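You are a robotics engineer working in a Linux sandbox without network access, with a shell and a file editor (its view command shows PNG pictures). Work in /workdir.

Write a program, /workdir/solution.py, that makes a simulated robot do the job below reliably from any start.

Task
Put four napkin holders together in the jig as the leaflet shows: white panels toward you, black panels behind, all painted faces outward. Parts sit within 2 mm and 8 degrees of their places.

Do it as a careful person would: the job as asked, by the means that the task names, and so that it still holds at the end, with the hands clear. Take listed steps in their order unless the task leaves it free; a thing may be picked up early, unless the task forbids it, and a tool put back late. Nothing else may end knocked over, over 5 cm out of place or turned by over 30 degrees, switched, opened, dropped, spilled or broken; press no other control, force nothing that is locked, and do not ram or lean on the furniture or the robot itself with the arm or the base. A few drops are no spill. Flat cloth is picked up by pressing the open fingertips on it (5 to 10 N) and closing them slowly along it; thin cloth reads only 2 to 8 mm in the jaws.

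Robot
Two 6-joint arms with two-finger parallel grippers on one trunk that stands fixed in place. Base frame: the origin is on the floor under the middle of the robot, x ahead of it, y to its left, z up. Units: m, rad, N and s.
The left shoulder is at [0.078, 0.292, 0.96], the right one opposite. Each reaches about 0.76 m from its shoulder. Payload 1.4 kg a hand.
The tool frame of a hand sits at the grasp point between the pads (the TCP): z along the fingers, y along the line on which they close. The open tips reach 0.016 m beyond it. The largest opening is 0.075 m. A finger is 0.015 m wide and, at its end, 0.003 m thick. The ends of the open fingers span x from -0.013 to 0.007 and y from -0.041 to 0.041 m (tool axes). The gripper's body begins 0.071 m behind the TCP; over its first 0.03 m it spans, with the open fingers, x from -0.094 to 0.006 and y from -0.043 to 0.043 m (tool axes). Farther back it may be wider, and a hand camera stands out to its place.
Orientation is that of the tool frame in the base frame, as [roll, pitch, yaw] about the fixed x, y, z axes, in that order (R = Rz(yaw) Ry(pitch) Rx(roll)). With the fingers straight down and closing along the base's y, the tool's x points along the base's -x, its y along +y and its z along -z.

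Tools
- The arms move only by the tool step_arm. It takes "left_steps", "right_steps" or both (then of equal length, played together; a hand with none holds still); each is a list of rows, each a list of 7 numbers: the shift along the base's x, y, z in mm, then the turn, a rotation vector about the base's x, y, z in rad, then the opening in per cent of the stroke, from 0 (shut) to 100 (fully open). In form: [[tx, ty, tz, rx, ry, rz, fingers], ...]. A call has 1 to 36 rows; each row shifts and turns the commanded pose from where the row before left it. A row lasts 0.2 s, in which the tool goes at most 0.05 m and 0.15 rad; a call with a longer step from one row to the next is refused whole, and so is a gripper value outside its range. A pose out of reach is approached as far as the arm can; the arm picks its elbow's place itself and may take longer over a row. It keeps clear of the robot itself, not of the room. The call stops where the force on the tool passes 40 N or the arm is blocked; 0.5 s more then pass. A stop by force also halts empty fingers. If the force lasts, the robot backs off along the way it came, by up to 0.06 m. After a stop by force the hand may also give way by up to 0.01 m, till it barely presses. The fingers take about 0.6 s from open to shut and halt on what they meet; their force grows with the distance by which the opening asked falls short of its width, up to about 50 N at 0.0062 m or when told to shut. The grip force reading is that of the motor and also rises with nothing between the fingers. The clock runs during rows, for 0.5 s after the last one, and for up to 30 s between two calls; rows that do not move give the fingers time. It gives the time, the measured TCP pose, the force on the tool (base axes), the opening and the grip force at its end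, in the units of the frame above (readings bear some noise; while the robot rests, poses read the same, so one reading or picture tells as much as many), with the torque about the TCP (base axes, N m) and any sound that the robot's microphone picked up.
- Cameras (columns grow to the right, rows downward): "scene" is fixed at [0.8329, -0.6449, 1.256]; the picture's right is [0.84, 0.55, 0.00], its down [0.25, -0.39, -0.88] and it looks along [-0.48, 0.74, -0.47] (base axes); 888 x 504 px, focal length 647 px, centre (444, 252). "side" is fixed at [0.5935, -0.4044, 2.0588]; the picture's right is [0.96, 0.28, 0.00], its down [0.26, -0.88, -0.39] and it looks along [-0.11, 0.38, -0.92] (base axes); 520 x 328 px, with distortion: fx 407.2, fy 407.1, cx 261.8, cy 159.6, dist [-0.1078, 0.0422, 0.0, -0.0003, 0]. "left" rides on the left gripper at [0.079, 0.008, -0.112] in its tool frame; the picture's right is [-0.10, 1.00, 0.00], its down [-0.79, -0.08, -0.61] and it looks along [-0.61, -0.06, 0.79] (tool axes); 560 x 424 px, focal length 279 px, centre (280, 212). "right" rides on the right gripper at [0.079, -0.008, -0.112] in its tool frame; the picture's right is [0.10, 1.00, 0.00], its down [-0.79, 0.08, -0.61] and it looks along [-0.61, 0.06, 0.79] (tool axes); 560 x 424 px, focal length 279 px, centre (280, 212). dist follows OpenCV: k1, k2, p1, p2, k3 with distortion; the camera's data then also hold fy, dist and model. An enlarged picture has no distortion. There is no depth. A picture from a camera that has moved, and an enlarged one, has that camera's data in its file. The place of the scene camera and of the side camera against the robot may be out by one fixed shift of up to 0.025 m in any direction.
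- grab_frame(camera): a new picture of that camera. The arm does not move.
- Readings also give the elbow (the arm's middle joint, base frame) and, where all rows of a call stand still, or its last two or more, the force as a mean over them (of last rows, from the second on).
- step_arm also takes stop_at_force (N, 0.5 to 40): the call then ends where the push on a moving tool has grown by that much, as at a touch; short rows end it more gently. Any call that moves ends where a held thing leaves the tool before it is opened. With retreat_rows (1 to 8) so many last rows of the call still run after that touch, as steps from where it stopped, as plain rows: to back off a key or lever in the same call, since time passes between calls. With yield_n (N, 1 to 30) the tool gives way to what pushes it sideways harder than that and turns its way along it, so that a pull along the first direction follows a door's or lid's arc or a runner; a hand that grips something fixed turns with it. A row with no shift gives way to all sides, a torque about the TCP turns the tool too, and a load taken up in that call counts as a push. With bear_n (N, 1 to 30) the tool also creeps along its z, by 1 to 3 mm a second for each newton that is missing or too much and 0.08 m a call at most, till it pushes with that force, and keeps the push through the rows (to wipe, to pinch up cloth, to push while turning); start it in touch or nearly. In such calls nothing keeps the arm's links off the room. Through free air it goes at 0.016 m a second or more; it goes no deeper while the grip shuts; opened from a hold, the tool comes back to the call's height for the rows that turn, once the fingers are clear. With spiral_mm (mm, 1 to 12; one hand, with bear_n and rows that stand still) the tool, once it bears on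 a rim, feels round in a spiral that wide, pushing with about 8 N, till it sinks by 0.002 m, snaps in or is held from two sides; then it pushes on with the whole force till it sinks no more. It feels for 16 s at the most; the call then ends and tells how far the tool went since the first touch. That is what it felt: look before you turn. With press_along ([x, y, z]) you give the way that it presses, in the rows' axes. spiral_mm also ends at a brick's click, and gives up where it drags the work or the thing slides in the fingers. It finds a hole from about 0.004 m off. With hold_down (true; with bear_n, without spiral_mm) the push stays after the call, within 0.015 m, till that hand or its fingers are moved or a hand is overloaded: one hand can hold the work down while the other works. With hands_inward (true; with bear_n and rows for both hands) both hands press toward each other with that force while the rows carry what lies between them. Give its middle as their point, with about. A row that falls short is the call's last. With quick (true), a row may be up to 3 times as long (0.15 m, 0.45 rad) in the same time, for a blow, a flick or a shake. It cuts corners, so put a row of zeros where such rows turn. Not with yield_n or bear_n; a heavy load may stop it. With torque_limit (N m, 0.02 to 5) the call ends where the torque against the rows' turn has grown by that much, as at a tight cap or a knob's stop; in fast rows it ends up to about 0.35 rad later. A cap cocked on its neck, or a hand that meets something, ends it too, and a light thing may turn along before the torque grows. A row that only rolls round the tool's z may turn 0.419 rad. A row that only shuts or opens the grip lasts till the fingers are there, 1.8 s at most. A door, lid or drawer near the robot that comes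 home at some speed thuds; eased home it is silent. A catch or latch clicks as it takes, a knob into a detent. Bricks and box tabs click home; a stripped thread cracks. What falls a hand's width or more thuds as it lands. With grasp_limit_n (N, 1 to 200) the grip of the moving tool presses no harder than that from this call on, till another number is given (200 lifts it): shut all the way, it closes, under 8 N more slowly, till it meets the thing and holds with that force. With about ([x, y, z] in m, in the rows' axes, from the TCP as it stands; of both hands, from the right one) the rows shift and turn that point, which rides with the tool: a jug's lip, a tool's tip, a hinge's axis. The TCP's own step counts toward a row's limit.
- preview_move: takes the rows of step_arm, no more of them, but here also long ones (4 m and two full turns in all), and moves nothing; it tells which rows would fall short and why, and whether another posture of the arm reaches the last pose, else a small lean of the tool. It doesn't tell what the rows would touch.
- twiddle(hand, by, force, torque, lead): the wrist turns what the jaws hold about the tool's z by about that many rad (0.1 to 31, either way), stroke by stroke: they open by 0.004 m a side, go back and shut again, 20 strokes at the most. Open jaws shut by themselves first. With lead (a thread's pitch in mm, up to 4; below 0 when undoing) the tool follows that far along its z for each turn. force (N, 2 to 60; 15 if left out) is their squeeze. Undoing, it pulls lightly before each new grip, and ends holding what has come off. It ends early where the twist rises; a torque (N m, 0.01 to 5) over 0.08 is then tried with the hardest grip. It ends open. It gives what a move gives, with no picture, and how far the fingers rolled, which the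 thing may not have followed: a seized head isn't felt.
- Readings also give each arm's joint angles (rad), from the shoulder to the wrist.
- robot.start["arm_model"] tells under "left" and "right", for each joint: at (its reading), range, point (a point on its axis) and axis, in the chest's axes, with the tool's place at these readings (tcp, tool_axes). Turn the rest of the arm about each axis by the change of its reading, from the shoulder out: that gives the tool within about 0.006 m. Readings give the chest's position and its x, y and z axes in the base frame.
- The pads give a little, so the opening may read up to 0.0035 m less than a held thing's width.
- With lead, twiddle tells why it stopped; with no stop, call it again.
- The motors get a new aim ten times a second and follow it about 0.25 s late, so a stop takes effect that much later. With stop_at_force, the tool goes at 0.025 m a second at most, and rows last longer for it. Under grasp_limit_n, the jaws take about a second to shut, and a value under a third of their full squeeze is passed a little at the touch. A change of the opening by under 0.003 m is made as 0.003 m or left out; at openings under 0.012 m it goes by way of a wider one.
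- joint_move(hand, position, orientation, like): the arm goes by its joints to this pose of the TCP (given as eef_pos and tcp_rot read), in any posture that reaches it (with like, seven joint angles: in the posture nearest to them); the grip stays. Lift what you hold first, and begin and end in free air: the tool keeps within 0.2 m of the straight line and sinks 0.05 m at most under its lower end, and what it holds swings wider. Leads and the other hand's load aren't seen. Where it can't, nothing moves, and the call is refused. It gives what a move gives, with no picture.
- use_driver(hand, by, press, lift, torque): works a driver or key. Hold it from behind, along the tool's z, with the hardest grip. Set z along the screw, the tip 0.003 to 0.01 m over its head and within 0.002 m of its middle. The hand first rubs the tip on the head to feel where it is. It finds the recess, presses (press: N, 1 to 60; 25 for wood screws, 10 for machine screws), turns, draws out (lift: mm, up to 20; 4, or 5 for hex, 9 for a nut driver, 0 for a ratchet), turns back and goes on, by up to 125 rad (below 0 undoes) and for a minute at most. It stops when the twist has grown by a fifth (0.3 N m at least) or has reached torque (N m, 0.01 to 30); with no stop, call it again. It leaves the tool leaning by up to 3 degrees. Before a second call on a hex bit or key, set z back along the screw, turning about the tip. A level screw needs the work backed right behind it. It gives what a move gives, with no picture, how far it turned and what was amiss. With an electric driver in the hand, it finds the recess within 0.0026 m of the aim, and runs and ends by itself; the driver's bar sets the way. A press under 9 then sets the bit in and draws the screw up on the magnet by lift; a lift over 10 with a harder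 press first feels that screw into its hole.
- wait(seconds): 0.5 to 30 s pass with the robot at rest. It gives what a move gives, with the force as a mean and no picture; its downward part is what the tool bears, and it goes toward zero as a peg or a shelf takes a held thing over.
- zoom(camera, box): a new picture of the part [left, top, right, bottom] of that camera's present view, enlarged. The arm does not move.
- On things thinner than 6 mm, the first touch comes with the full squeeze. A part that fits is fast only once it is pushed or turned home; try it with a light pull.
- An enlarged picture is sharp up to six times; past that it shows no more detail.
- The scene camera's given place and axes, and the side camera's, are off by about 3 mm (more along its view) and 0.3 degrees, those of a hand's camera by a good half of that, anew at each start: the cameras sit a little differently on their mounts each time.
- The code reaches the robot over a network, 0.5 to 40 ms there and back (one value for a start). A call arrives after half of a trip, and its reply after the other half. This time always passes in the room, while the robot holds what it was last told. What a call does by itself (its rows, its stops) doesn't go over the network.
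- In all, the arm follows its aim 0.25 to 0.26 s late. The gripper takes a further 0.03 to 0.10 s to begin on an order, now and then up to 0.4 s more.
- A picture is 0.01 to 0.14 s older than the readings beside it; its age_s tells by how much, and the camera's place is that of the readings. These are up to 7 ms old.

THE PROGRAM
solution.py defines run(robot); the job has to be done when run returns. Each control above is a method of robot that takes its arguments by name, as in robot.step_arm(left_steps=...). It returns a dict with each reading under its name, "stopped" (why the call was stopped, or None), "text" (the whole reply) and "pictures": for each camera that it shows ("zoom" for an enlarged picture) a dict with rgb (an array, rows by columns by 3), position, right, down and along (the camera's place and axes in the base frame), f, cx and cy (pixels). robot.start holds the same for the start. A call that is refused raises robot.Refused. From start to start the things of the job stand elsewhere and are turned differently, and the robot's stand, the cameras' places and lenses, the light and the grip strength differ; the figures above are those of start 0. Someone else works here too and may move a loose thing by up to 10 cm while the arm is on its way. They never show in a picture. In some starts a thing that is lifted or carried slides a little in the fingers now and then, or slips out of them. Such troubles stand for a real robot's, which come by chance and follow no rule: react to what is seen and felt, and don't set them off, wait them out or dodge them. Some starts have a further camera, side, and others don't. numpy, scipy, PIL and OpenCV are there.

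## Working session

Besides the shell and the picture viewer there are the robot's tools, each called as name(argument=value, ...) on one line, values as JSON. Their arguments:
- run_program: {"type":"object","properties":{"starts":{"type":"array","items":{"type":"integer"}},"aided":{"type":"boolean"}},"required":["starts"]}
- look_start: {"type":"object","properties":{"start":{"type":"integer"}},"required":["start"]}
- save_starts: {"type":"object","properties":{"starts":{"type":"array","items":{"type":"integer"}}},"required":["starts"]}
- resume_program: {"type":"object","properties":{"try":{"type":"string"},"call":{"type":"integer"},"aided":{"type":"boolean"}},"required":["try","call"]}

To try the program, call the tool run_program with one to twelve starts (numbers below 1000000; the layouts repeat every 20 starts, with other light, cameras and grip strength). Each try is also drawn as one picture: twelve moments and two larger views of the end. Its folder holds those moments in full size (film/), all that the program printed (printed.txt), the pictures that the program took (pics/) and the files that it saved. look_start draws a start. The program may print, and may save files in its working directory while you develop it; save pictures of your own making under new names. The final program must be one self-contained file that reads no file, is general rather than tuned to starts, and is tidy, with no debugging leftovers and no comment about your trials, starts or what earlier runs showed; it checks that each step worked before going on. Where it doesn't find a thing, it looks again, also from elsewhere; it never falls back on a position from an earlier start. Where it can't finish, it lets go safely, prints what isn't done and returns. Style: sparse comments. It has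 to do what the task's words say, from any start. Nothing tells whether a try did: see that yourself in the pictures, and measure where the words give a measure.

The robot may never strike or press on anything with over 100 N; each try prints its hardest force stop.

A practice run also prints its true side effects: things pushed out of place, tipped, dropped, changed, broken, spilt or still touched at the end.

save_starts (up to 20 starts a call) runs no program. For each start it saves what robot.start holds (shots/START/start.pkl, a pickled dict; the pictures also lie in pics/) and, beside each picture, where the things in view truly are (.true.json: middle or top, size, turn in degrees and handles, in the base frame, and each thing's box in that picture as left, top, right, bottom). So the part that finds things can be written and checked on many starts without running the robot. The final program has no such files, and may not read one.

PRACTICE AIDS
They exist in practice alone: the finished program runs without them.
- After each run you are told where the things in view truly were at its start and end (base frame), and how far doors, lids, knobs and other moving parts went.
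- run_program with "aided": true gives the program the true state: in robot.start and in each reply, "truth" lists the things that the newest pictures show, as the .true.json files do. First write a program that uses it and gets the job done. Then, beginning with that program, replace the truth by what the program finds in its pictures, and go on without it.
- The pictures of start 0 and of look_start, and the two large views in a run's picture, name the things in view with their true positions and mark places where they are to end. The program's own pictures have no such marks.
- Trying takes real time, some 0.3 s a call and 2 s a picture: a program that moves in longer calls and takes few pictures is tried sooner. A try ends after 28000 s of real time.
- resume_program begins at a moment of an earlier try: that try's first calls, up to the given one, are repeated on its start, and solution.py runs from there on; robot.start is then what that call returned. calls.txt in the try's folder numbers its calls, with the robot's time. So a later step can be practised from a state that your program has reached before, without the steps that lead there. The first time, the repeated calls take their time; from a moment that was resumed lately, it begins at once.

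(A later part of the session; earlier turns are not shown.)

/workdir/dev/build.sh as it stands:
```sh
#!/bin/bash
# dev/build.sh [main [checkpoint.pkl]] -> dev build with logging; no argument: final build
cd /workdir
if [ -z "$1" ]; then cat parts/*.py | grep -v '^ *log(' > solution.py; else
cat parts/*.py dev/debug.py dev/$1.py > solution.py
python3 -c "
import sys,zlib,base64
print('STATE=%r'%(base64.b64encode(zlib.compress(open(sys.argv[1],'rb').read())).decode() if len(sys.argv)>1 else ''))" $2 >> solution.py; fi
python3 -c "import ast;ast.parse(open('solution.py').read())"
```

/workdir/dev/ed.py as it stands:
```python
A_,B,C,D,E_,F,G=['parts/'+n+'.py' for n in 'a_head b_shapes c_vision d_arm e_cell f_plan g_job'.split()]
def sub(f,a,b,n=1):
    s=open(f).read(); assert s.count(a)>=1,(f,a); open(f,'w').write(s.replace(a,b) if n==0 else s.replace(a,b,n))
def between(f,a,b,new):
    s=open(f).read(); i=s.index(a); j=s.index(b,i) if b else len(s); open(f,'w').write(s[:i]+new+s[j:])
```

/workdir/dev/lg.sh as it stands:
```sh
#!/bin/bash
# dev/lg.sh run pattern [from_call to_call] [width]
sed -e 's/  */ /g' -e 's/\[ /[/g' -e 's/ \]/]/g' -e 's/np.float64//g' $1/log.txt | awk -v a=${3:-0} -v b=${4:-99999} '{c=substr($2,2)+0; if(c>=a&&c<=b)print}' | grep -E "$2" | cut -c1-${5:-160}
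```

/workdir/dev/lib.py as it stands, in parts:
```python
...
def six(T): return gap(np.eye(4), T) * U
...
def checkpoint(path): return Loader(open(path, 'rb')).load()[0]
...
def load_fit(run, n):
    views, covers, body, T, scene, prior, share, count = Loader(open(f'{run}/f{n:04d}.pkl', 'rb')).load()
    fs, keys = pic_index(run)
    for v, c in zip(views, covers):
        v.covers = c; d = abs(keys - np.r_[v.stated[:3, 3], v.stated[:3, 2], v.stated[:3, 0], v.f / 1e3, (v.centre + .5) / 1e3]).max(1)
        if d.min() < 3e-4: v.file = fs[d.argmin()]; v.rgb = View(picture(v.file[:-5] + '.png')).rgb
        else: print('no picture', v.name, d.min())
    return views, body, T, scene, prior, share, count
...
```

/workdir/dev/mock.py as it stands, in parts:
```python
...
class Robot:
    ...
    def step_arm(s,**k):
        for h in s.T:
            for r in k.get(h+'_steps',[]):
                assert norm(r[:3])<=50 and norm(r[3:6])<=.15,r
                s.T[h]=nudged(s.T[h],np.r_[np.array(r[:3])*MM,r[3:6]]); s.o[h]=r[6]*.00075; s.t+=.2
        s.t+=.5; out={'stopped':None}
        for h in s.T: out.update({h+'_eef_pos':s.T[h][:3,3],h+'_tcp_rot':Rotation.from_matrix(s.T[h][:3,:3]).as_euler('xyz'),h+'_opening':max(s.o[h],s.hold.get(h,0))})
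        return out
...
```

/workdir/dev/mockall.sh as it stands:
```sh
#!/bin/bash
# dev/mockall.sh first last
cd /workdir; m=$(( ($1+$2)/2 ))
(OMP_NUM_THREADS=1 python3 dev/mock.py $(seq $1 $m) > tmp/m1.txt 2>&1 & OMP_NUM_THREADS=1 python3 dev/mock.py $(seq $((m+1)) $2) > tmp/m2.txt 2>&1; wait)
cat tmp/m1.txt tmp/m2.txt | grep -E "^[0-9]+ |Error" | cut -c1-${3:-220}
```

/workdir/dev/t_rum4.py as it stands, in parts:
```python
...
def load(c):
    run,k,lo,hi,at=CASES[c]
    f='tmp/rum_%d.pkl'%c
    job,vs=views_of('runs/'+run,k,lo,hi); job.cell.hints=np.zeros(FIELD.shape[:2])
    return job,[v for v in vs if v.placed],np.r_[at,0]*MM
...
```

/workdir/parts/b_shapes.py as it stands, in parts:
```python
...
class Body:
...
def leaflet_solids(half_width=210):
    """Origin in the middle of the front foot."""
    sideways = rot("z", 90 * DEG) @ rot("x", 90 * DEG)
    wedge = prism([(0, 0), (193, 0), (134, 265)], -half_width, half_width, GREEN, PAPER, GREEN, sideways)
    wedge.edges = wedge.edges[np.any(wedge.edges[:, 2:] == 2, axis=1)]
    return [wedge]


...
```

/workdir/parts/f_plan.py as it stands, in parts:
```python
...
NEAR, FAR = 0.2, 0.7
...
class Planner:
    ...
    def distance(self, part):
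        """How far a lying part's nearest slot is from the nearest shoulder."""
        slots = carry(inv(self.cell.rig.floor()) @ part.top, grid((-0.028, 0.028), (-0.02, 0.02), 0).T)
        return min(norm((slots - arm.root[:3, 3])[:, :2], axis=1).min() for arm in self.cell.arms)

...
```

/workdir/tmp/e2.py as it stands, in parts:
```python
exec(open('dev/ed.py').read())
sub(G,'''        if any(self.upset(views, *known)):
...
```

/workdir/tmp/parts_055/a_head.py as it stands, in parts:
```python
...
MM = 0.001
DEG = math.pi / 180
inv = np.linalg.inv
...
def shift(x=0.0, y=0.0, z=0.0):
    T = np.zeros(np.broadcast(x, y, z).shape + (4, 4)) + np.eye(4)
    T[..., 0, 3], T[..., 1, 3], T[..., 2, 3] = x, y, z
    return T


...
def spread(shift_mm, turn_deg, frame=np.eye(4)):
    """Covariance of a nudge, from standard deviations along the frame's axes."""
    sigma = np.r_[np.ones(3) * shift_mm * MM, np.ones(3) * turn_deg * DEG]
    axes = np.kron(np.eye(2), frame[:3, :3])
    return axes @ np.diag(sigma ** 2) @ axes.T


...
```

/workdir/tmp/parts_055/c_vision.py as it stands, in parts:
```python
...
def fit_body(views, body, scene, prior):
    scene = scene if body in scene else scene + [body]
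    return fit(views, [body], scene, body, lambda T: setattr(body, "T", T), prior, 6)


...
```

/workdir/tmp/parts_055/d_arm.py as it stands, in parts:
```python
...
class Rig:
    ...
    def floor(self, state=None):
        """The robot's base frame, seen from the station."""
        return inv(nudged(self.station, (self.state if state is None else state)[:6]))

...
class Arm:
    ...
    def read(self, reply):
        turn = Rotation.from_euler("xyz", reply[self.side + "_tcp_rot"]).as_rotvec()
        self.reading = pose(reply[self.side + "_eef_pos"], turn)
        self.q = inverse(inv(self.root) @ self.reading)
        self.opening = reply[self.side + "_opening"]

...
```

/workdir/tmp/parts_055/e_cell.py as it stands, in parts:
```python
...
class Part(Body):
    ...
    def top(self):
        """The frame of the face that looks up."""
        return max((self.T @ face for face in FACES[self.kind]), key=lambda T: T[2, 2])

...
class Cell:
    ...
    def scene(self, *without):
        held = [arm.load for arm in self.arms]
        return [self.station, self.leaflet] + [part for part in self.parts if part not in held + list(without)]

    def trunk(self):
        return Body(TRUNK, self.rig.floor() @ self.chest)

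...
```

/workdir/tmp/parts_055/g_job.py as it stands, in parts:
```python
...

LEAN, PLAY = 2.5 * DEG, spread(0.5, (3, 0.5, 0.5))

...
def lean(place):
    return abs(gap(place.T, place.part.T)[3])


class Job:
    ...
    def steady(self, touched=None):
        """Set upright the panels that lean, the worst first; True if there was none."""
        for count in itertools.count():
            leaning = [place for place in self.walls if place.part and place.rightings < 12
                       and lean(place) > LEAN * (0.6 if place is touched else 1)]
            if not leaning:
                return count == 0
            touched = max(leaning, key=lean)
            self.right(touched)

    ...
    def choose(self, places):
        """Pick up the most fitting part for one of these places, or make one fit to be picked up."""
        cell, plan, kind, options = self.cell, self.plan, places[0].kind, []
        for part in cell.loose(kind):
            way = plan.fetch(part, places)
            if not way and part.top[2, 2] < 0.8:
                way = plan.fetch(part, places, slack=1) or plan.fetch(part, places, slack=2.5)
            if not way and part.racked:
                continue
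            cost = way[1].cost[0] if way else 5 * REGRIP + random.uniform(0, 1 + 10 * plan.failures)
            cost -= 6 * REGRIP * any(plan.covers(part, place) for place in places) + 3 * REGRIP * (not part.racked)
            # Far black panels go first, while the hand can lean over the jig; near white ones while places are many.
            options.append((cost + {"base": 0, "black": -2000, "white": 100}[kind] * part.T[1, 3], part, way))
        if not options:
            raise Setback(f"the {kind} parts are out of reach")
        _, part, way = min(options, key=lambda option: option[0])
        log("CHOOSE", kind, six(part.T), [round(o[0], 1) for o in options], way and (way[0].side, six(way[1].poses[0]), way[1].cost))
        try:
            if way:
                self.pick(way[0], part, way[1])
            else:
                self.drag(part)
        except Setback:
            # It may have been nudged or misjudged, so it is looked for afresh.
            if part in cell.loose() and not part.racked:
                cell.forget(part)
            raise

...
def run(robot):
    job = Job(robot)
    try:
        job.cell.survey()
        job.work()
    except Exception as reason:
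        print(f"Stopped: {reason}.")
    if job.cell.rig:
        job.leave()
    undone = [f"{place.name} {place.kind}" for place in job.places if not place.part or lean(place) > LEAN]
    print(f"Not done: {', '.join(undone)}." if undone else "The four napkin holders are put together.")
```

```bash
cd /workdir; python3 - <<'E'
exec(open('dev/ed.py').read())
sub(G,'LEAN, PLAY = 2.5 * DEG,','LEAN, PLAY = 1.7 * DEG,')
sub(G,'(0.6 if place is touched else 1)','(0.85 if place is touched else 1)')
sub(G,'lean(place) > LEAN]\n','lean(place) > 1.5 * LEAN]\n')
sub(G,'''            if not way and part.top[2, 2] < 0.8:
''','''            # A tight grip has to do for a part that leans, or that will not be drawn away from the trunk.
            if not way and (part.top[2, 2] < 0.8 or plan.failures > 1 and plan.distance(part) < NEAR):
''')
E
python3 dev/t_near3.py runs/054_start305/k0121.pkl | tail -9 | cut -c1-90; time dev/mockall.sh 0 19 150
```

```text
0 1 5
   [ 40.19   0.    11.91   0.   173.5    0.  ] 4.8 [0.19 0.11 2.41 0.61 0.09 0.96] finger 
   [ 34.19   0.    11.91   0.   173.5    0.  ] 6.2 [0.21 0.1  2.42 0.61 0.09 0.99] finger 
   [ 44.19   0.    11.91   0.   173.5    0.  ] 7.2 [0.17 0.12 2.4  0.61 0.09 0.95] finger 
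   [ 26.19   0.    11.91   0.   173.5    0.  ] 11.0 [0.25 0.09 2.44 0.61 0.09 1.03] finger
   [ 26.19   2.49   8.27  -0.77 172.98 -13.61] 16.1 [0.31 0.24 2.3  0.75 0.16 1.1 ] finger
1 0 0
1 1 0
30.288070917129517 213.83401350306585 ('left', array([-358.09,   56.29,   39.81,  154.03, 
0 ok 20s sim 943 pL iL|pL iL|pL iL|pR lR pL iL|pL hL hR iL|pL hL hR iL|pL iL|pL iL|pL hL hR iL|pR hR iL|pL iL|pL iL|
1 ok 42s sim 821 pR iR|pR iR|pR iR|d pL lL pR iR|pR iR|pR hR hL iR|pR iR|pR iR|pR iR|pR iR|pR iR|pR iR|
2 ok 42s sim 1013 pL iL|pR iR|pL lL pL iL|d d d pR lR pL iL|pL hL hR iL|pL hL hR iL|pL iL|pL iL|pL hL hR iL|pR hR iL|pL iL|pL iL|
3 ok 24s sim 944 pR iR|pL iL|pR iR|pL iL|pL hL hR iL|pL hL hR iL|pL iL|pL iL|pL hL hR iL|pR hR iL|pL iL|pL iL|
4 ok 25s sim 923 pL iL|pL iL|pR iR|pL iL|pL hL hR iL|pL hL hR iL|pL iL|pL iL|pL hL hR iL|pR hR iL|pL iL|pL iL|
5 ok 67s sim 975 pL iL|pL iL|pR iR|d pL iL|pL hL hR iL|pL hL hR iL|pL iL|pL iL|pL hL hR iL|pR hR iL|pL iL|pL iL|
6 ok 24s sim 964 pR iR|pL iL|pL iL|pR lR pL iL|pL hL hR iL|pL hL hR iL|pL iL|pL iL|pL hL hR iL|pR hR iL|pL iL|pL iL|
7 ok 79s sim 843 pR iR|pL lL pR iR|pR lR pR iR|d d pL lL pR iR|pR iR|pR iR|pR iR|pR iR|pR iR|pR iR|pR iR|pR iR|
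8 ok 23s sim 951 pL iL|pL iL|pL iL|pR lR pL iL|pL hL hR iL|pL hL hR iL|pL iL|pL iL|pL hL hR iL|pR hR iL|pL iL|pL iL|
9 ok 36s sim 981 pL iL|d pR iR|pL iL|pR lR pL iL|pL hL hR iL|pL hL hR iL|pL iL|pL iL|pL hL hR iL|pR hR iL|pL iL|pL iL|
10 ok 21s sim 929 pL iL|pL iL|pR iR|pR lR pL iL|pL hL hR iL|pL hL hR iL|pL iL|pL iL|pL hL hR iL|pR hR iL|pL iL|pL iL|
11 ok 40s sim 1019 pR iR|pL iL|d d pR lR pR iR|d pL iL|pL hL hR iL|pL hL hR iL|pL iL|pL iL|pL hL hR iL|pR hR iL|pL iL|pL iL|
12 ok 40s sim 978 pL iL|pL iL|pR iR|d d pR lR pL iL|pL hL hR iL|pL hL hR iL|pL iL|pL iL|pL hL hR iL|pR hR iL|pL iL|pL iL|
13 ok 19s sim 952 pL iL|pL iL|pL iL|pR lR pL iL|pL hL hR iL|pL hL hR iL|pL iL|pL iL|pL hL hR iL|pL hL hR iL|pL iL|pL iL|
14 ok 27s sim 940 pL iL|pL iL|pL iL|d pR lR pL iL|pL hL hR iL|pL hL hR iL|pL iL|pL iL|pL hL hR iL|pR hR iL|pL iL|pL iL|
15 ok 31s sim 952 pL iL|pL iL|pR iR|d pR lR pL iL|pL hL hR iL|pL hL hR iL|pL iL|pL iL|pL hL hR iL|pR hR iL|pL iL|pL iL|
16 ok 22s sim 916 pL iL|pL lL pL iL|pL iL|pL iL|pL hL hR iL|pL hL hR iL|pL iL|pL iL|pL hL hR iL|pR hR iL|pL iL|pL iL|
17 ok 29s sim 1102 pL iL|pR lR pL iL|pR lR pL iL|pL lL pL iL|pL hL hR iL|pL hL hR iL|pL iL|pL iL|pL hL hR iL|pL hL hR iL|pL iL|pL iL|
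18 ok 15s sim 700 pR iR|pR iR|pR iR|pL lL pR iR|pR iR|pR iR|pR iR|pR iR|pR iR|pR iR|pR iR|pR iR|
19 ok 34s sim 1052 pL iL|pR iR|pL iL|d d d pR lR pL iL|pL hL hR iL|pL hL hR iL|pL iL|pL iL|pL hL hR iL|pR hR iL|pL iL|pL iL|
real	6m22.103s
user	10m39.204s
sys	0m12.062s
```

```bash
cd /workdir; dev/build.sh main_b; df -h /workdir | tail -1
```

```text
/dev/vda        252G   26G   56G  32% /
```

run_program(starts=[325,345,365,385,326,339,332,327])

```text
start 325: the program ran to its end; ended at 420 s after 230 calls; force stops 0; side effects: none; picture: runs/057_start325/film.png
truly, at the start (base frame, m): white panel middle [0.221, 0.193, 0.783], turned -45.0 degrees; white panel middle [0.255, 0.227, 0.783], turned -45.0 degrees; white panel middle [0.289, 0.261, 0.783], turned -45.0 degrees; white panel middle [0.323, 0.295, 0.783], turned -45.0 degrees; white base middle [0.314, 0.396, 0.743], turned 119.0 degrees; white base middle [0.202, 0.379, 0.758], turned -47.0 degrees; black panel middle [0.546, -0.133, 0.783], turned -45.0 degrees; black panel middle [0.58, -0.099, 0.783], turned -45.0 degrees; black panel middle [0.614, -0.065, 0.783], turned -45.0 degrees; black panel middle [0.648, -0.031, 0.783], turned -45.0 degrees; white base middle [0.483, 0.052, 0.759], turned 167.0 degrees; white base middle [0.501, -0.219, 0.743], turned 51.0 degrees; leaflet middle [0.694, 0.184, 0.873], turned -55.0 degrees
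truly, at the end (base frame, m): white panel middle [0.221, 0.193, 0.783], turned -45.0 degrees; white panel middle [0.255, 0.227, 0.783], turned -45.0 degrees; white panel middle [0.289, 0.261, 0.783], turned -45.0 degrees; white panel middle [0.323, 0.295, 0.783], turned -45.0 degrees; white base middle [0.357, 0.093, 0.755], turned -45.0 degrees; white base middle [0.513, 0.068, 0.755], turned -45.0 degrees; black panel middle [0.546, -0.133, 0.783], turned -45.0 degrees; black panel middle [0.58, -0.099, 0.783], turned -45.0 degrees; black panel middle [0.614, -0.065, 0.783], turned -45.0 degrees; black panel middle [0.648, -0.031, 0.783], turned -45.0 degrees; white base middle [0.422, 0.158, 0.755], turned 135.0 degrees; white base middle [0.448, 0.003, 0.755], turned -45.0 degrees
DONE
cpu 95 setbacks: []

start 345: the program ran to its end; ended at 376 s after 190 calls; force stops 0; side effects: none; picture: runs/057_start345/film.png
truly, at the start (base frame, m): white panel middle [0.221, 0.193, 0.783], turned -45.0 degrees; white panel middle [0.255, 0.227, 0.783], turned -45.0 degrees; white panel middle [0.289, 0.261, 0.783], turned -45.0 degrees; white panel middle [0.323, 0.295, 0.783], turned -45.0 degrees; white base middle [0.314, 0.396, 0.743], turned 119.0 degrees; white base middle [0.202, 0.379, 0.758], turned -46.0 degrees; black panel middle [0.546, -0.132, 0.783], turned -45.0 degrees; black panel middle [0.58, -0.098, 0.783], turned -45.0 degrees; black panel middle [0.614, -0.064, 0.783], turned -45.0 degrees; black panel middle [0.648, -0.031, 0.783], turned -45.0 degrees; white base middle [0.483, 0.052, 0.759], turned 167.0 degrees; white base middle [0.501, -0.219, 0.743], turned 51.0 degrees; leaflet middle [0.694, 0.184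, 0.873], turned -55.0 degrees
truly, at the end (base frame, m): white panel middle [0.221, 0.193, 0.783], turned -45.0 degrees; white panel middle [0.255, 0.227, 0.783], turned -45.0 degrees; white panel middle [0.289, 0.261, 0.783], turned -45.0 degrees; white panel middle [0.323, 0.295, 0.783], turned -45.0 degrees; white base middle [0.358, 0.094, 0.755], turned 135.0 degrees; white base middle [0.513, 0.068, 0.755], turned -45.0 degrees; black panel middle [0.546, -0.132, 0.783], turned -45.0 degrees; black panel middle [0.58, -0.098, 0.783], turned -45.0 degrees; black panel middle [0.614, -0.064, 0.783], turned -45.0 degrees; black panel middle [0.648, -0.031, 0.783], turned -45.0 degrees; white base middle [0.422, 0.16, 0.755], turned 135.0 degrees; white base middle [0.448, 0.004, 0.755], turned -45.0 degrees
DONE
cpu 73 setbacks: ['c99 a base part is no longer where it was']

start 365: the program ran to its end; ended at 372 s after 199 calls; force stops 0; side effects: none; picture: runs/057_start365/film.png
truly, at the start (base frame, m): white panel middle [0.221, 0.193, 0.783], turned -45.0 degrees; white panel middle [0.255, 0.227, 0.783], turned -45.0 degrees; white panel middle [0.289, 0.261, 0.783], turned -45.0 degrees; white panel middle [0.323, 0.295, 0.783], turned -45.0 degrees; white base middle [0.314, 0.396, 0.743], turned 119.0 degrees; white base middle [0.202, 0.379, 0.758], turned -47.0 degrees; black panel middle [0.546, -0.133, 0.783], turned -45.0 degrees; black panel middle [0.58, -0.099, 0.783], turned -45.0 degrees; black panel middle [0.614, -0.065, 0.783], turned -45.0 degrees; black panel middle [0.648, -0.031, 0.783], turned -45.0 degrees; white base middle [0.483, 0.052, 0.759], turned 167.0 degrees; white base middle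 [0.501, -0.219, 0.743], turned 51.0 degrees; leaflet middle [0.694, 0.184, 0.873], turned -55.0 degrees
truly, at the end (base frame, m): white panel middle [0.221, 0.193, 0.783], turned -45.0 degrees; white panel middle [0.255, 0.227, 0.783], turned -45.0 degrees; white panel middle [0.289, 0.261, 0.783], turned -45.0 degrees; white panel middle [0.323, 0.295, 0.783], turned -45.0 degrees; white base middle [0.358, 0.094, 0.755], turned 135.0 degrees; white base middle [0.513, 0.068, 0.755], turned -45.0 degrees; black panel middle [0.546, -0.133, 0.783], turned -45.0 degrees; black panel middle [0.58, -0.099, 0.783], turned -45.0 degrees; black panel middle [0.614, -0.065, 0.783], turned -45.0 degrees; black panel middle [0.648, -0.031, 0.783], turned -45.0 degrees; white base middle [0.423, 0.159, 0.755], turned 135.0 degrees; white base middle [0.448, 0.003, 0.755], turned 135.0 degrees
DONE
cpu 73 setbacks: []

start 385: the program ran to its end; ended at 328 s after 188 calls; force stops 0; side effects: none; picture: runs/057_start385/film.png
truly, at the start (base frame, m): white panel middle [0.221, 0.193, 0.783], turned -45.0 degrees; white panel middle [0.255, 0.227, 0.783], turned -45.0 degrees; white panel middle [0.289, 0.261, 0.783], turned -45.0 degrees; white panel middle [0.323, 0.295, 0.783], turned -45.0 degrees; white base middle [0.314, 0.396, 0.743], turned 119.0 degrees; white base middle [0.202, 0.379, 0.758], turned -46.0 degrees; black panel middle [0.546, -0.132, 0.783], turned -45.0 degrees; black panel middle [0.58, -0.098, 0.783], turned -45.0 degrees; black panel middle [0.614, -0.064, 0.783], turned -45.0 degrees; black panel middle [0.648, -0.031, 0.783], turned -45.0 degrees; white base middle [0.483, 0.052, 0.759], turned 167.0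 degrees; white base middle [0.501, -0.219, 0.743], turned 51.0 degrees; leaflet middle [0.694, 0.184, 0.873], turned -55.0 degrees
truly, at the end (base frame, m): white panel middle [0.221, 0.193, 0.783], turned -45.0 degrees; white panel middle [0.255, 0.227, 0.783], turned -45.0 degrees; white panel middle [0.289, 0.261, 0.783], turned -45.0 degrees; white panel middle [0.323, 0.295, 0.783], turned -45.0 degrees; white base middle [0.357, 0.095, 0.755], turned 135.0 degrees; white base middle [0.513, 0.069, 0.755], turned -45.0 degrees; black panel middle [0.546, -0.132, 0.783], turned -45.0 degrees; black panel middle [0.58, -0.098, 0.783], turned -45.0 degrees; black panel middle [0.614, -0.064, 0.783], turned -45.0 degrees; black panel middle [0.648, -0.031, 0.783], turned -45.0 degrees; white base middle [0.422, 0.159, 0.755], turned 135.0 degrees; white base middle [0.448, 0.003, 0.755], turned -45.0 degrees
DONE
cpu 42 setbacks: ['c141 no free way for the left arm', 'c142 no free way for the left arm']

start 326: the program ran to its end; ended at 340 s after 189 calls; force stops 0; side effects: none; picture: runs/057_start326/film.png
truly, at the start (base frame, m): white panel middle [0.257, 0.158, 0.783], turned -45.0 degrees; white panel middle [0.291, 0.192, 0.783], turned -45.0 degrees; white panel middle [0.324, 0.226, 0.783], turned -45.0 degrees; white panel middle [0.358, 0.26, 0.783], turned -45.0 degrees; white base middle [0.277, 0.419, 0.743], turned 151.0 degrees; white base middle [0.237, 0.344, 0.758], turned -46.0 degrees; black panel middle [0.582, -0.168, 0.783], turned -45.0 degrees; black panel middle [0.616, -0.134, 0.783], turned -45.0 degrees; black panel middle [0.65, -0.1, 0.783], turned -45.0 degrees; black panel middle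 [0.683, -0.066, 0.783], turned -45.0 degrees; white base middle [0.667, -0.249, 0.756], turned 142.0 degrees; white base middle [0.487, -0.169, 0.743], turned -145.0 degrees; leaflet middle [0.566, 0.269, 0.873], turned -51.0 degrees
truly, at the end (base frame, m): white panel middle [0.257, 0.158, 0.783], turned -45.0 degrees; white panel middle [0.291, 0.192, 0.783], turned -45.0 degrees; white panel middle [0.324, 0.226, 0.783], turned -45.0 degrees; white panel middle [0.358, 0.26, 0.783], turned -45.0 degrees; white base middle [0.392, 0.059, 0.755], turned 135.0 degrees; white base middle [0.457, 0.123, 0.755], turned -45.0 degrees; black panel middle [0.582, -0.168, 0.783], turned -45.0 degrees; black panel middle [0.616, -0.134, 0.783], turned -45.0 degrees; black panel middle [0.65, -0.1, 0.783], turned -45.0 degrees; black panel middle [0.683, -0.066, 0.783], turned -45.0 degrees; white base middle [0.549, 0.034, 0.755], turned 135.0 degrees; white base middle [0.484, -0.032, 0.755], turned 135.0 degrees; leaflet middle [0.566, 0.269, 0.873], turned -51.0 degrees
DONE
cpu 37 setbacks: []

start 339: the program ran to its end; ended at 4486 s after 999 calls; force stops 0; side effects: nh base3 on the floor; picture: runs/057_start339/film.png
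truly, at the start (base frame, m): white panel middle [0.257, 0.158, 0.783], turned -45.0 degrees; white panel middle [0.291, 0.192, 0.783], turned -45.0 degrees; white panel middle [0.325, 0.226, 0.783], turned -45.0 degrees; white panel middle [0.358, 0.26, 0.783], turned -45.0 degrees; white base middle [0.436, 0.117, 0.759], turned -99.0 degrees; white base middle [0.238, 0.344, 0.758], turned -47.0 degrees; black panel middle [0.582, -0.168, 0.783], turned -45.0 degrees; black panel middle [0.616, -0.134, 0.783], turned -45.0 degrees; black panel middle [0.649, -0.1, 0.783], turned -45.0 degrees; black panel middle [0.683, -0.066, 0.783], turned -45.0 degrees; white base middle [0.495, -0.075, 0.759], turned 173.0 degrees; white base middle [0.803, -0.261, 0.751], turned 69.0 degrees; leaflet middle [0.582, 0.251, 0.873], turned -37.0 degrees
truly, at the end (base frame, m): white panel middle [0.257, 0.158, 0.783], turned -45.0 degrees; white panel middle [0.291, 0.192, 0.783], turned -45.0 degrees; white panel middle [0.325, 0.226, 0.783], turned -45.0 degrees; white panel middle [0.358, 0.26, 0.783], turned -45.0 degrees; white base middle [0.393, 0.058, 0.755], turned -45.0 degrees; white base middle [0.483, -0.032, 0.755], turned -45.0 degrees; black panel middle [0.582, -0.168, 0.783], turned -45.0 degrees; black panel middle [0.616, -0.134, 0.783], turned -45.0 degrees; black panel middle [0.649, -0.1, 0.783], turned -45.0 degrees; black panel middle [0.683, -0.066, 0.783], turned -45.0 degrees; white base middle [0.458, 0.124, 0.755], turned -45.0 degrees; white base middle [0.31, -0.413, 0.003], turned -82.0 degrees; leaflet middle [0.582, 0.251, 0.873], turned -37.0 degrees
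GAVE UP a base part is not to be found
cpu 1596 setbacks: ['c274 a base part is not to be found', 'c318 a base part is not to be found', 'c367 a base part is not to be found', 'c416 a base part is not to be found', 'c451 a base part is not to be found', 'c498 a base part is not to be found', 'c554 a base part is not to be found', 'c606 a base part is not to be found', 'c651 a base part is not to be found', 'c704 a base part is not to be found', 'c751 a base part is not to be found', 'c792 a base part is not to be found', 'c838 a base part is not to be found', 'c893 a base part is not to be found', 'c946 a base part is not to be found', 'c996 a base part is not to be found']

start 332: the program ran to its end; ended at 466 s after 247 calls; force stops 0; side effects: none; picture: runs/057_start332/film.png
truly, at the start (base frame, m): white panel middle [0.257, 0.158, 0.783], turned -45.0 degrees; white panel middle [0.291, 0.192, 0.783], turned -45.0 degrees; white panel middle [0.324, 0.226, 0.783], turned -45.0 degrees; white panel middle [0.358, 0.26, 0.783], turned -45.0 degrees; white base middle [0.281, 0.016, 0.743], turned -67.0 degrees; white base middle [0.237, 0.344, 0.758], turned -46.0 degrees; black panel middle [0.582, -0.168, 0.783], turned -45.0 degrees; black panel middle [0.616, -0.134, 0.783], turned -45.0 degrees; black panel middle [0.65, -0.1, 0.783], turned -45.0 degrees; black panel middle [0.683, -0.066, 0.783], turned -45.0 degrees; white base middle [0.756, -0.298, 0.752], turned -47.0 degrees; white base middle [0.455, -0.18, 0.743], turned 121.0 degrees; leaflet middle [0.703, 0.261, 0.873], turned -57.0 degrees
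truly, at the end (base frame, m): white panel middle [0.257, 0.158, 0.783], turned -45.0 degrees; white panel middle [0.291, 0.192, 0.783], turned -45.0 degrees; white panel middle [0.324, 0.226, 0.783], turned -45.0 degrees; white panel middle [0.358, 0.26, 0.783], turned -45.0 degrees; white base middle [0.392, 0.058, 0.755], turned -45.0 degrees; white base middle [0.457, 0.123, 0.755], turned -45.0 degrees; black panel middle [0.582, -0.168, 0.783], turned -45.0 degrees; black panel middle [0.616, -0.134, 0.783], turned -45.0 degrees; black panel middle [0.65, -0.1, 0.783], turned -45.0 degrees; black panel middle [0.683, -0.066, 0.783], turned -45.0 degrees; white base middle [0.549, 0.033, 0.755], turned -45.0 degrees; white base middle [0.483, -0.032, 0.755], turned -45.0 degrees
DONE
cpu 66 setbacks: []

start 327: the program ran to its end; ended at 918 s after 294 calls; force stops 0; side effects: none; picture: runs/057_start327/film.png
truly, at the start (base frame, m): white panel middle [0.393, -0.07, 0.783], turned -90.0 degrees; white panel middle [0.441, -0.07, 0.783], turned -90.0 degrees; white panel middle [0.489, -0.07, 0.783], turned -90.0 degrees; white panel middle [0.537, -0.07, 0.783], turned -90.0 degrees; white base middle [0.602, 0.063, 0.743], turned -111.0 degrees; white base middle [0.511, 0.075, 0.758], turned -92.0 degrees; black panel middle [0.392, -0.53, 0.783], turned -90.0 degrees; black panel middle [0.44, -0.53, 0.783], turned -90.0 degrees; black panel middle [0.488, -0.53, 0.783], turned -90.0 degrees; black panel middle [0.536, -0.53, 0.783], turned -90.0 degrees; white base middle [0.415, -0.758, 0.751], turned -91.0 degrees; white base middle [0.59, -0.693, 0.751], turned -169.0 degrees
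truly, at the end (base frame, m): white panel middle [0.393, -0.07, 0.783], turned -90.0 degrees; white panel middle [0.441, -0.07, 0.783], turned -90.0 degrees; white panel middle [0.489, -0.07, 0.783], turned -90.0 degrees; white panel middle [0.537, -0.07, 0.783], turned -90.0 degrees; white base middle [0.602, 0.063, 0.743], turned -111.0 degrees; white base middle [0.419, -0.235, 0.755], turned -90.0 degrees; black panel middle [0.392, -0.53, 0.783], turned -90.0 degrees; black panel middle [0.44, -0.53, 0.783], turned -90.0 degrees; black panel middle [0.488, -0.53, 0.783], turned -90.0 degrees; black panel middle [0.536, -0.53, 0.783], turned -90.0 degrees; white base middle [0.511, -0.236, 0.755], turned 90.0 degrees; white base middle [0.419, -0.363, 0.755], turned 90.0 degrees
GAVE UP a base part lies out of reach
cpu 447 setbacks: ['c231 a base part lies out of reach', 'c237 a base part lies out of reach', 'c240 a base part lies out of reach', 'c243 a base part lies out of reach', 'c247 a base part lies out of reach', 'c251 a base part lies out of reach', 'c254 a base part lies out of reach', 'c258 a base part lies out of reach', 'c262 a base part lies out of reach', 'c265 a base part lies out of reach', 'c269 a base part lies out of reach', 'c272 a base part lies out of reach', 'c275 a base part lies out of reach', 'c279 a base part lies out of reach', 'c283 a base part lies out of reach', 'c287 a base part lies out of reach', 'c291 a base part lies out of reach']
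```

```bash
cd /workdir; dev/lg.sh runs/057_start339 "CHOOSE|SETBACK|STROKE|GRIP|STOP|LAY_DOWN|HAND_OVER|INSERT|HOLD|FINAL" 0 275 190 | head -50
```

```text
 82.1 c29 CHOOSE base [-73.66 26.09 21.45 -0.02 -0. 125.7] [(-179.3), (-179.6), (40.2), (-38.7)] ('left', array([3.6 , -0. , 12.31, -178.84, 0. , 20.38]), array([0.43]))
 103.5 c45 GRIP err [0.76 -0.19 -0.45 -0.08 -0.21 0.08]
 108.0 c49 HOLD left [3.6 0.03 11.7 -178.47 -0.1 20.38] [0.17 inf 0.15]
 108.0 c49 INSERT left base
 131.1 c68 FINAL err [0.53 -0.13 0.24 -0.07 -0.2 -0.16]
 131.1 c68 CHOOSE base [102.74 -68.04 21.38 0. -0.01 37.72] [(-179.3), (40.3), (-57.4)] ('right', array([-5.34, 0. , 12.49, 0. , 160.5 , 0.]), array([0.71]))
 155.3 c83 GRIP err [0.04 -0.31 -2.6 -0.3 -0.21 0.06]
 159.8 c87 HOLD right [-6.18 0.37 9.84 0.19 160.71 -2.47] [inf inf inf]
 159.8 c87 LAY_DOWN right 
 177.7 c97 CHOOSE base [-90.86 -160.02 5.5 0. 0. -179.96] [(-59.6), (40.5), (-57.4)] ('left', array([3.6 , -0. , 12.31, -178.84, 0. , 20.38]), array([0.38]))
 203.4 c111 GRIP err [0.83 1.02 -0.18 0.07 -0.03 0.14]
 207.4 c115 HOLD left [2.82 0.18 12.12 178.81 0.2 -20.37] [0.16 inf inf]
 207.4 c115 INSERT left base
 230.9 c134 FINAL err [0.25 0.27 0.5 0.01 -0.05 0.09]
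 230.9 c134 CHOOSE base [-375.09 45.89 20.27 -0. -0. -1.39] [(40.6), (-38.6)] ('left', array([-13.19, 0. , 11.91, -0. , -173.5 , -0.]), array([21.42]))
 246.8 c148 GRIP err [0.15 0.67 -0.38 -0.02 0.22 -0.15]
 250.7 c152 HOLD left [-13.2 -0.14 11.43 0.17 -173.28 -0.11] [inf inf]
 250.7 c152 LAY_DOWN left 
 270.4 c163 CHOOSE base [-418.84 165.44 5.5 -0. -0. 150.11] [(40.6), (-59.3)] ('left', array([-7.01, 0. , 12.44, 0. , 154. , 0.]), array([0.69]))
 281.0 c174 GRIP err [1. 0.16 -0.44 0.1 -0.11 -0.3]
 284.9 c178 HOLD left [-7.39 -0.04 12.07 0.27 154.13 -0.37] [0.29 0.22]
 284.9 c178 INSERT left base
 323.9 c201 FINAL err [0.08 0.25 0.26 0.16 0.04 -0.25]
 323.9 c201 CHOOSE base [452.65 18.65 13.57 11.26 7.33 113.95] [(40.4)] None
 323.9 c201 STROKE right draw [442.97 -20.68 29.38 -107.69 60.81 1.8] [11.11 -63.03 0.] to [462.38 -36.5 5.5 0. 0. 113.97]
 366.8 c217 CHOOSE base [455.02 14.95 13.25 10.59 7.76 109.38] [(43.5)] None
 366.8 c217 STROKE right draw [448.27 -27.53 29.24 -126.57 34.26 -24.21] [6.25 -35.45 0.] to [459.89 -12.63 5.5 -0. 0. 109.45]
 625.7 c274 SETBACK a base part is not to be found
```

```bash
cd /workdir; dev/lg.sh runs/057_start327 "CHOOSE|SETBACK|STROKE|GRIP|STOP|LAY_DOWN|HAND_OVER|INSERT|HOLD|FINAL" 0 245 190 | head -40; ls runs/057_start327/k*.pkl | tr '\n' ' ' | cut -c1-600
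```

```text
 253.5 c60 CHOOSE base [458. -49.59 13.84 14.25 0.18 178.08] [(-39.6), (40.3), (-35.8), (-58.6)] ('right', array([10.07, -0. , 11.7 , -169.68, 0. , 60.09]), array([1.36]))
 278.4 c80 GRIP err [-1.8 -0.8 -3.37 -0.24 0.41 -0.02]
 283.8 c84 HOLD right [10.71 -0.13 11. -169.62 -0.48 59.9] [0.3 0.33 0.31 0.34]
 283.8 c84 INSERT right base
 314.4 c104 FINAL err [0.54 -0.19 0.02 0.04 0.01 -0.25]
 314.4 c104 CHOOSE base [-374.13 46.33 20.36 0. 0.01 -1.52] [(-39.6), (40.2), (-35.8)] ('left', array([-5.34, 0. , 12.49, 0. , 160.5 , 0.]), array([20.43]))
 345.1 c124 GRIP err [0.3 0.3 0.44 -0.18 0.16 -0.13]
 349.3 c128 HOLD left [-4.28 0.07 11.45 0.16 160.24 -0.43] [inf inf inf]
 349.3 c128 LAY_DOWN left 
 367.9 c140 CHOOSE base [-241.04 -160.69 5.5 0. -0. 0.08] [(-59.6), (40.3), (-35.8)] ('right', array([1.81, -0. , 11.91, -179.71, 0. , 10.2]), array([0.39]))
 392.3 c154 GRIP err [-0.51 0.37 0.02 0.27 0.23 0.04]
 396.2 c158 HOLD right [1.11 -0.12 11.04 -179.63 -0.03 10.53] [0.26 0.19 0.21]
 396.2 c158 INSERT right base
 418.4 c174 FINAL err [-0.31 0.36 0.21 -0.25 0.06 0.]
 418.4 c174 CHOOSE base [393.11 126.05 12.85 -8.01 5.83 101.06] [(40.4), (-35.8)] ('right', array([-54.61, 1.54, 6.55, -4.9 , 127.68, -10.05]), array([24.2]))
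 439.7 c190 GRIP err [0.11 -1.6 -3.04 -0.27 -0.03 -0.05]
 444.9 c194 HOLD right [-46.37 0.13 2.15 -5.41 127.91 -10.09] [inf inf]
 444.9 c194 LAY_DOWN right 
 467.9 c202 CHOOSE base [-150.16 -161.17 5.5 -0. -0. -180.] [(40.8), (-59.6)] ('right', array([-0. , 0. , 11.3, 0. , 180. , 0.]), array([0.38]))
 479.4 c210 GRIP err [0.5 -0.27 -0.19 0.13 0.01 0.01]
 483.6 c214 HOLD right [-0.46 0.12 10.59 -0.02 -180. 0.11] [0.27 0.19]
 483.6 c214 INSERT right base
 510.0 c231 FINAL err [-0.61 0.23 -0.16 -0.05 -0.21 0.01]
 510.0 c231 CHOOSE base [-361.7 137.11 6.76 -0. 0. 158.17] [(40.5)] None
 510.0 c231 SETBACK a base part lies out of reach
 547.5 c237 CHOOSE base [-362.8 136.85 7.04 1.91 3.54 158.45] [(47.7)] None
 547.5 c237 SETBACK a base part lies out of reach
 569.4 c240 CHOOSE base [-362.81 136.55 6.69 -0. 0. 158.37] [(57.6)] None
 569.4 c240 SETBACK a base part lies out of reach
 592.1 c243 CHOOSE base [-363.78 136.93 6.8 0. 0. 158.62] [(57.2)] None
 592.1 c243 SETBACK a base part lies out of reach
runs/057_start327/k0060.pkl runs/057_start327/k0084.pkl runs/057_start327/k0104.pkl runs/057_start327/k0128.pkl runs/057_start327/k0140.pkl runs/057_start327/k0158.pkl runs/057_start327/k0174.pkl runs/057_start327/k0194.pkl runs/057_start327/k0202.pkl runs/057_start327/k0214.pkl runs/057_start327/k0231.pkl runs/057_start327/k0237.pkl runs/057_start327/k0240.pkl runs/057_start327/k0243.pkl runs/057_start327/k0247.pkl runs/057_start327/k0251.pkl runs/057_start327/k0254.pkl runs/057_start327/k0258.pkl runs/057_start327/k0262.pkl runs/057_start327/k0265.pkl runs/057_start327/k0269.pkl runs/057_sta
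```

```bash
cd /workdir; dev/lg.sh runs/057_start339 " r [0-9]+ cmd" 220 236 150 | head -12; cat > tmp/t.py <<'E'
exec(open('dev/lib.py').read())
def log(*a): pass
job=checkpoint('runs/057_start327/k0231.pkl'); c=job.cell
print('leaflet',six(c.leaflet.T),(c.leaflet.solids[0].high/MM).round())
for f in glob.glob('shots/7/pics/*scene.true.json')[:1]: print([t for t in str(json.load(open(f))).split('{') if 'leaflet' in t][:1])
print('floor',six(inv(c.rig.floor())@c.leaflet.T))
E
timeout 40 python3 tmp/t.py; dev/lg.sh runs/057_start327 "fit - " 0 60 170 | tail -5; sed -n '/def survey/,$p' parts/e_cell.py; sed -n '/def search/,/def survey/p' parts/e_cell.py | tail -32; python3 - <<'E'
import glob,os,cv2,numpy as np
fs=sorted(glob.glob('/workdir/runs/057_start339/pics/*.png'),key=lambda f:int(os.path.basename(f).split('_')[0]))
fs=[f for f in fs if 243<=int(os.path.basename(f).split('_')[0])<=275][:9]; print([os.path.basename(f) for f in fs])
ims=[cv2.resize(cv2.imread(f),(480,340)) for f in fs]; ims+=[0*ims[0]]*(9-len(ims))
cv2.imwrite('/workdir/v/a.png',np.vstack([np.hstack(ims[i:i+3]) for i in (0,3,6)]))
E
```

```text
 379.1 c222 r 2 cmd [1.5 0. -28.1 -0.1 0.1 -0.2] got [0.3 0.4 -29.1 -0.3 0.2 -0.] F [-2. -3. 1.] open 0.0 e0.57/0.81 {'stop_at_force': 28}
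 380.1 c224 r 1 cmd [1.1 -0.2 0.7 -0. -0. -0.1] got [1.8 0.3 1.3 0.3 -0.2 0.] F [-4. -3. 0.] open 0.0 e0.56/0.80 {'stop_at_force': 28}
 385.4 c226 r 22 cmd [-6. -39.7 3.8 0. -0.1 -0.] got [-3.9 -41.2 1.4 -0.3 0.3 -0.1] F [2. 3. -1.] open 0.0 e0.91/1.15 {'stop_at_force': 28}
 386.5 c227 r 3 cmd [-0.1 -0.1 30. 0. -0. 0.] got [-0.2 -1.3 30.1 -0. 0.2 -0.1] F [-3. -3. 1.] open 0.0 e0.93/1.17 
 388.6 c229 r 6 cmd [-64.7 96.8 100.6 6.6 -5.7 9.3] got [-66.3 96.3 97.5 6.3 -5.5 8.9] F [0. -0. -1.] open 0.0 e0.81/1.05 
 391.5 c230 r 12 cmd [-53.2 -62.7 -34.7 -29.4 2.9 -4.1] got [-51.4 -63.6 -28.5 -29. 2. -3.8] F [2. 3. -0.] open 0.0 e0.83/1.06 
 392.4 c231 r 2 cmd [-0.7 0.1 -3.8 -0.5 -0.1 -0.4] got [0.3 -0.6 -3.9 -0.5 -0.4 -0.5] F [-3. -5. 0.] open 0.0 e0.83/1.06 
 397.3 c233 r 14 cmd [2.2 25. 23.6 10.2 17.3 9.8] got [1.3 26.7 23.2 9.7 17.4 9.1] F [2. 2. -0.] open 0.0 e0.45/0.70 
 398.2 c234 r 2 cmd [1.3 -2.4 -1.9 0.2 0.2 0.4] got [1. -3.8 -4.1 0.1 0.4 0.5] F [-2. -2. -1.] open 0.0 e0.50/0.74 
 407.5 c236 r 15 cmd [79.4 -49.2 -27.8 -7.4 -25. -26.7] got [79.5 -47.2 -24.3 -6.8 -24.9 -26.1] F [-1. -2. -1.] open 0.0 e0.64/0.88 
leaflet [  0. 110.   0.   0.   0.   0.] [330. 193. 265.]
[]
floor [ 573.82 -301.9   737.25   -0.05    0.05  -90.32]
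 20.7 c8 fit - ['s1', 'l8'] 0.28 27 moved [6.24 -8.34 -0.02 -0.15 0.05 0.92] at [-13.76 169.66 -0.02 -0.15 0.03 -11.08] o013 o014
 20.7 c8 fit - ['s1', 'l8'] 0.08 10 moved [8.46 0.1 -0.04 -0. 0.01 4.5] at [8.46 110.1 -0.04 -0. 0.01 4.5] o015 o016
 44.9 c14 fit - ['r14z'] 0.96 81 moved [-1.1 0.45 1.58 -0.01 0.01 0.03] at [38.65 -24.7 221.29 -44.25 -154.27 -11.26] o022
 44.9 c15 fit - ['s1', 'l8', 'r15'] 0.25 43 moved [-0.56 -0.13 0.03 -0.02 0.02 0.81] at [-30.56 177.87 0.03 -0.02 0.02 -11.19] o024 o025 o026
 44.9 c15 fit - ['s1', 'l8', 'r15'] 0.05 10 moved [6.36 4.42 -0.02 -0.01 0.02 3.14] at [6.36 114.42 -0.02 -0.01 0.02 3.14] o027 o028 o029
    def survey(self):
        """Find the jig and the leaflet, and teach each hand's camera where it is."""
        self.find_station()
        views = [view for view in [self.scene_view()] if view.placed]
        if views:
            self.find_leaflet(views)
        for arm in self.nearest_arms(np.zeros(3))[::-1]:
            for attempt in range(4):
                arm.other.park()
                view = arm.face([[0, 0, 0.04]], span=(0.3, 0.36))
                if view.placed and not arm.calibrated:
                    self.discover(view)
                    arm.calibrate()
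                    view = arm.locate()
                if view.placed and (arm.calibrated or attempt > 1):
                    break
            else:
                raise Setback(f"the {arm.side} hand's camera does not make out the jig")
            views.append(view)
            self.find_leaflet(views)
            self.discover(view)
    def search(self, haunts):
        """Look over the table for the missing parts, first where they are most likely."""
        views, overview = [], self.scene_view()
        if overview.placed:
            self.tally(overview)
        for count in range(14):
            worth = self.unseen * (1 + 200 * self.hints) * (FIELD[..., 1] < 0.2) * (FIELD[..., 1] > TABLE_EDGE)
            worth = cv2.GaussianBlur(worth, (0, 0), 20, borderType=cv2.BORDER_CONSTANT)
            spot = FIELD[np.unravel_index(worth.argmax(), worth.shape)]
            self.unseen *= np.where(norm(FIELD - spot, axis=2) < 0.08, 0.5, 1)
            # From above, a panel that stands shows only its edge.
            slanted = count % 2 and "base" not in self.missing()
            facing = np.array([0, -slanted, 1.0]) + random.normal(size=3) * [0.3, 0.2, 0]
            for arm in self.nearest_arms(spot):
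                with contextlib.suppress(Setback):
                    arm.other.park()
                    view = arm.face([spot * [1, 1, 0] + [0, 0, 0.04]], span=(0.23, 0.3), facing=facing)
                    self.discover(view)
                    views += [view] if view.placed else []
                    break
            if self.missing() and len(views) > 1:
                self.rummage(views[-3:], spot, haunts)
            if not self.missing():
                return
        raise Setback(f"a {self.missing()[0]} part is not to be found")

    def survey(self):
['244_scene.png', '247_right.png', '250_right.png', '251_zoom.png', '253_zoom.png', '255_zoom.png', '259_scene.png', '263_right.png', '266_right.png']
```

View /workdir/v/a.png

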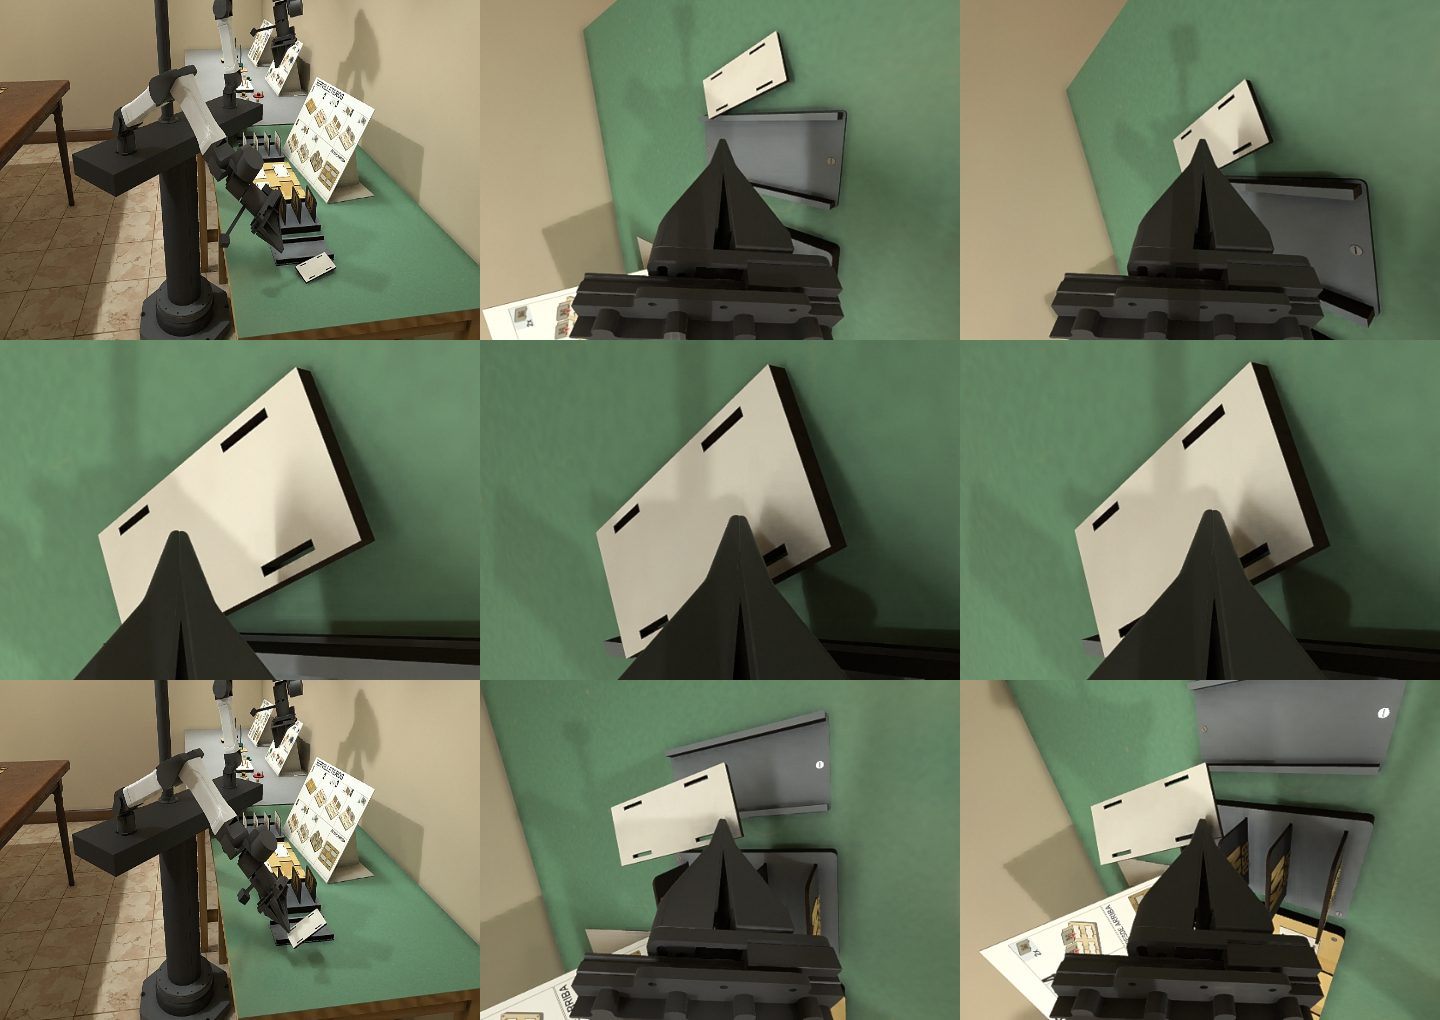

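```bash
cd /workdir; cat > solution.py <<'E'
import cv2, numpy as np
def run(robot):
    ims=[]
    def shot(): ims.append(cv2.resize(np.array(robot.grab_frame(camera="right")["pictures"]["right"]["rgb"],np.uint8)[...,::-1],(480,340)))
    shot()
    print(robot.step_arm(right_steps=[[0,0,0,0,0,0,32]]*3)["right_opening"]); shot()
    print(robot.step_arm(right_steps=[[0,0,0,0,0,0,0]]*3)["right_opening"])
    robot.step_arm(right_steps=[[0,0,10,0,0,0,0]]*4); shot()
    cv2.imwrite("shed.png",np.hstack(ims))
E
cat > tmp/t.py <<'E'
exec(open('dev/lib.py').read())
def log(*a): pass
views,body,T,scene,prior,share,count=load_fit('runs/057_start327',24)
print(six(T),share,count,[v.name for v in views],flush=True)
for dx,dy in ((0,0),(-.03,0),(.03,0),(0,-.015),(0,.015),(-.06,0),(.06,0),(0,-.03),(0,.03)):
    b=Body(leaflet_solids(),T@shift(dx,dy)); r=fit_body(views,b,scene,prior); print(dx,dy,'%.2f %d'%(r.share,r.count),six(b.T),flush=True)
for p in (spread((20,15,.5),(.2,.2,3)),):
    b=Body(leaflet_solids(),T); fit_body(views,b,scene,p); r=fit_body(views,b,scene,prior); print('wide','%.2f %d'%(r.share,r.count),six(b.T))
E
(timeout 100 python3 tmp/t.py > tmp/leaf.txt 2>&1 &)
```

```text
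(no output)
```

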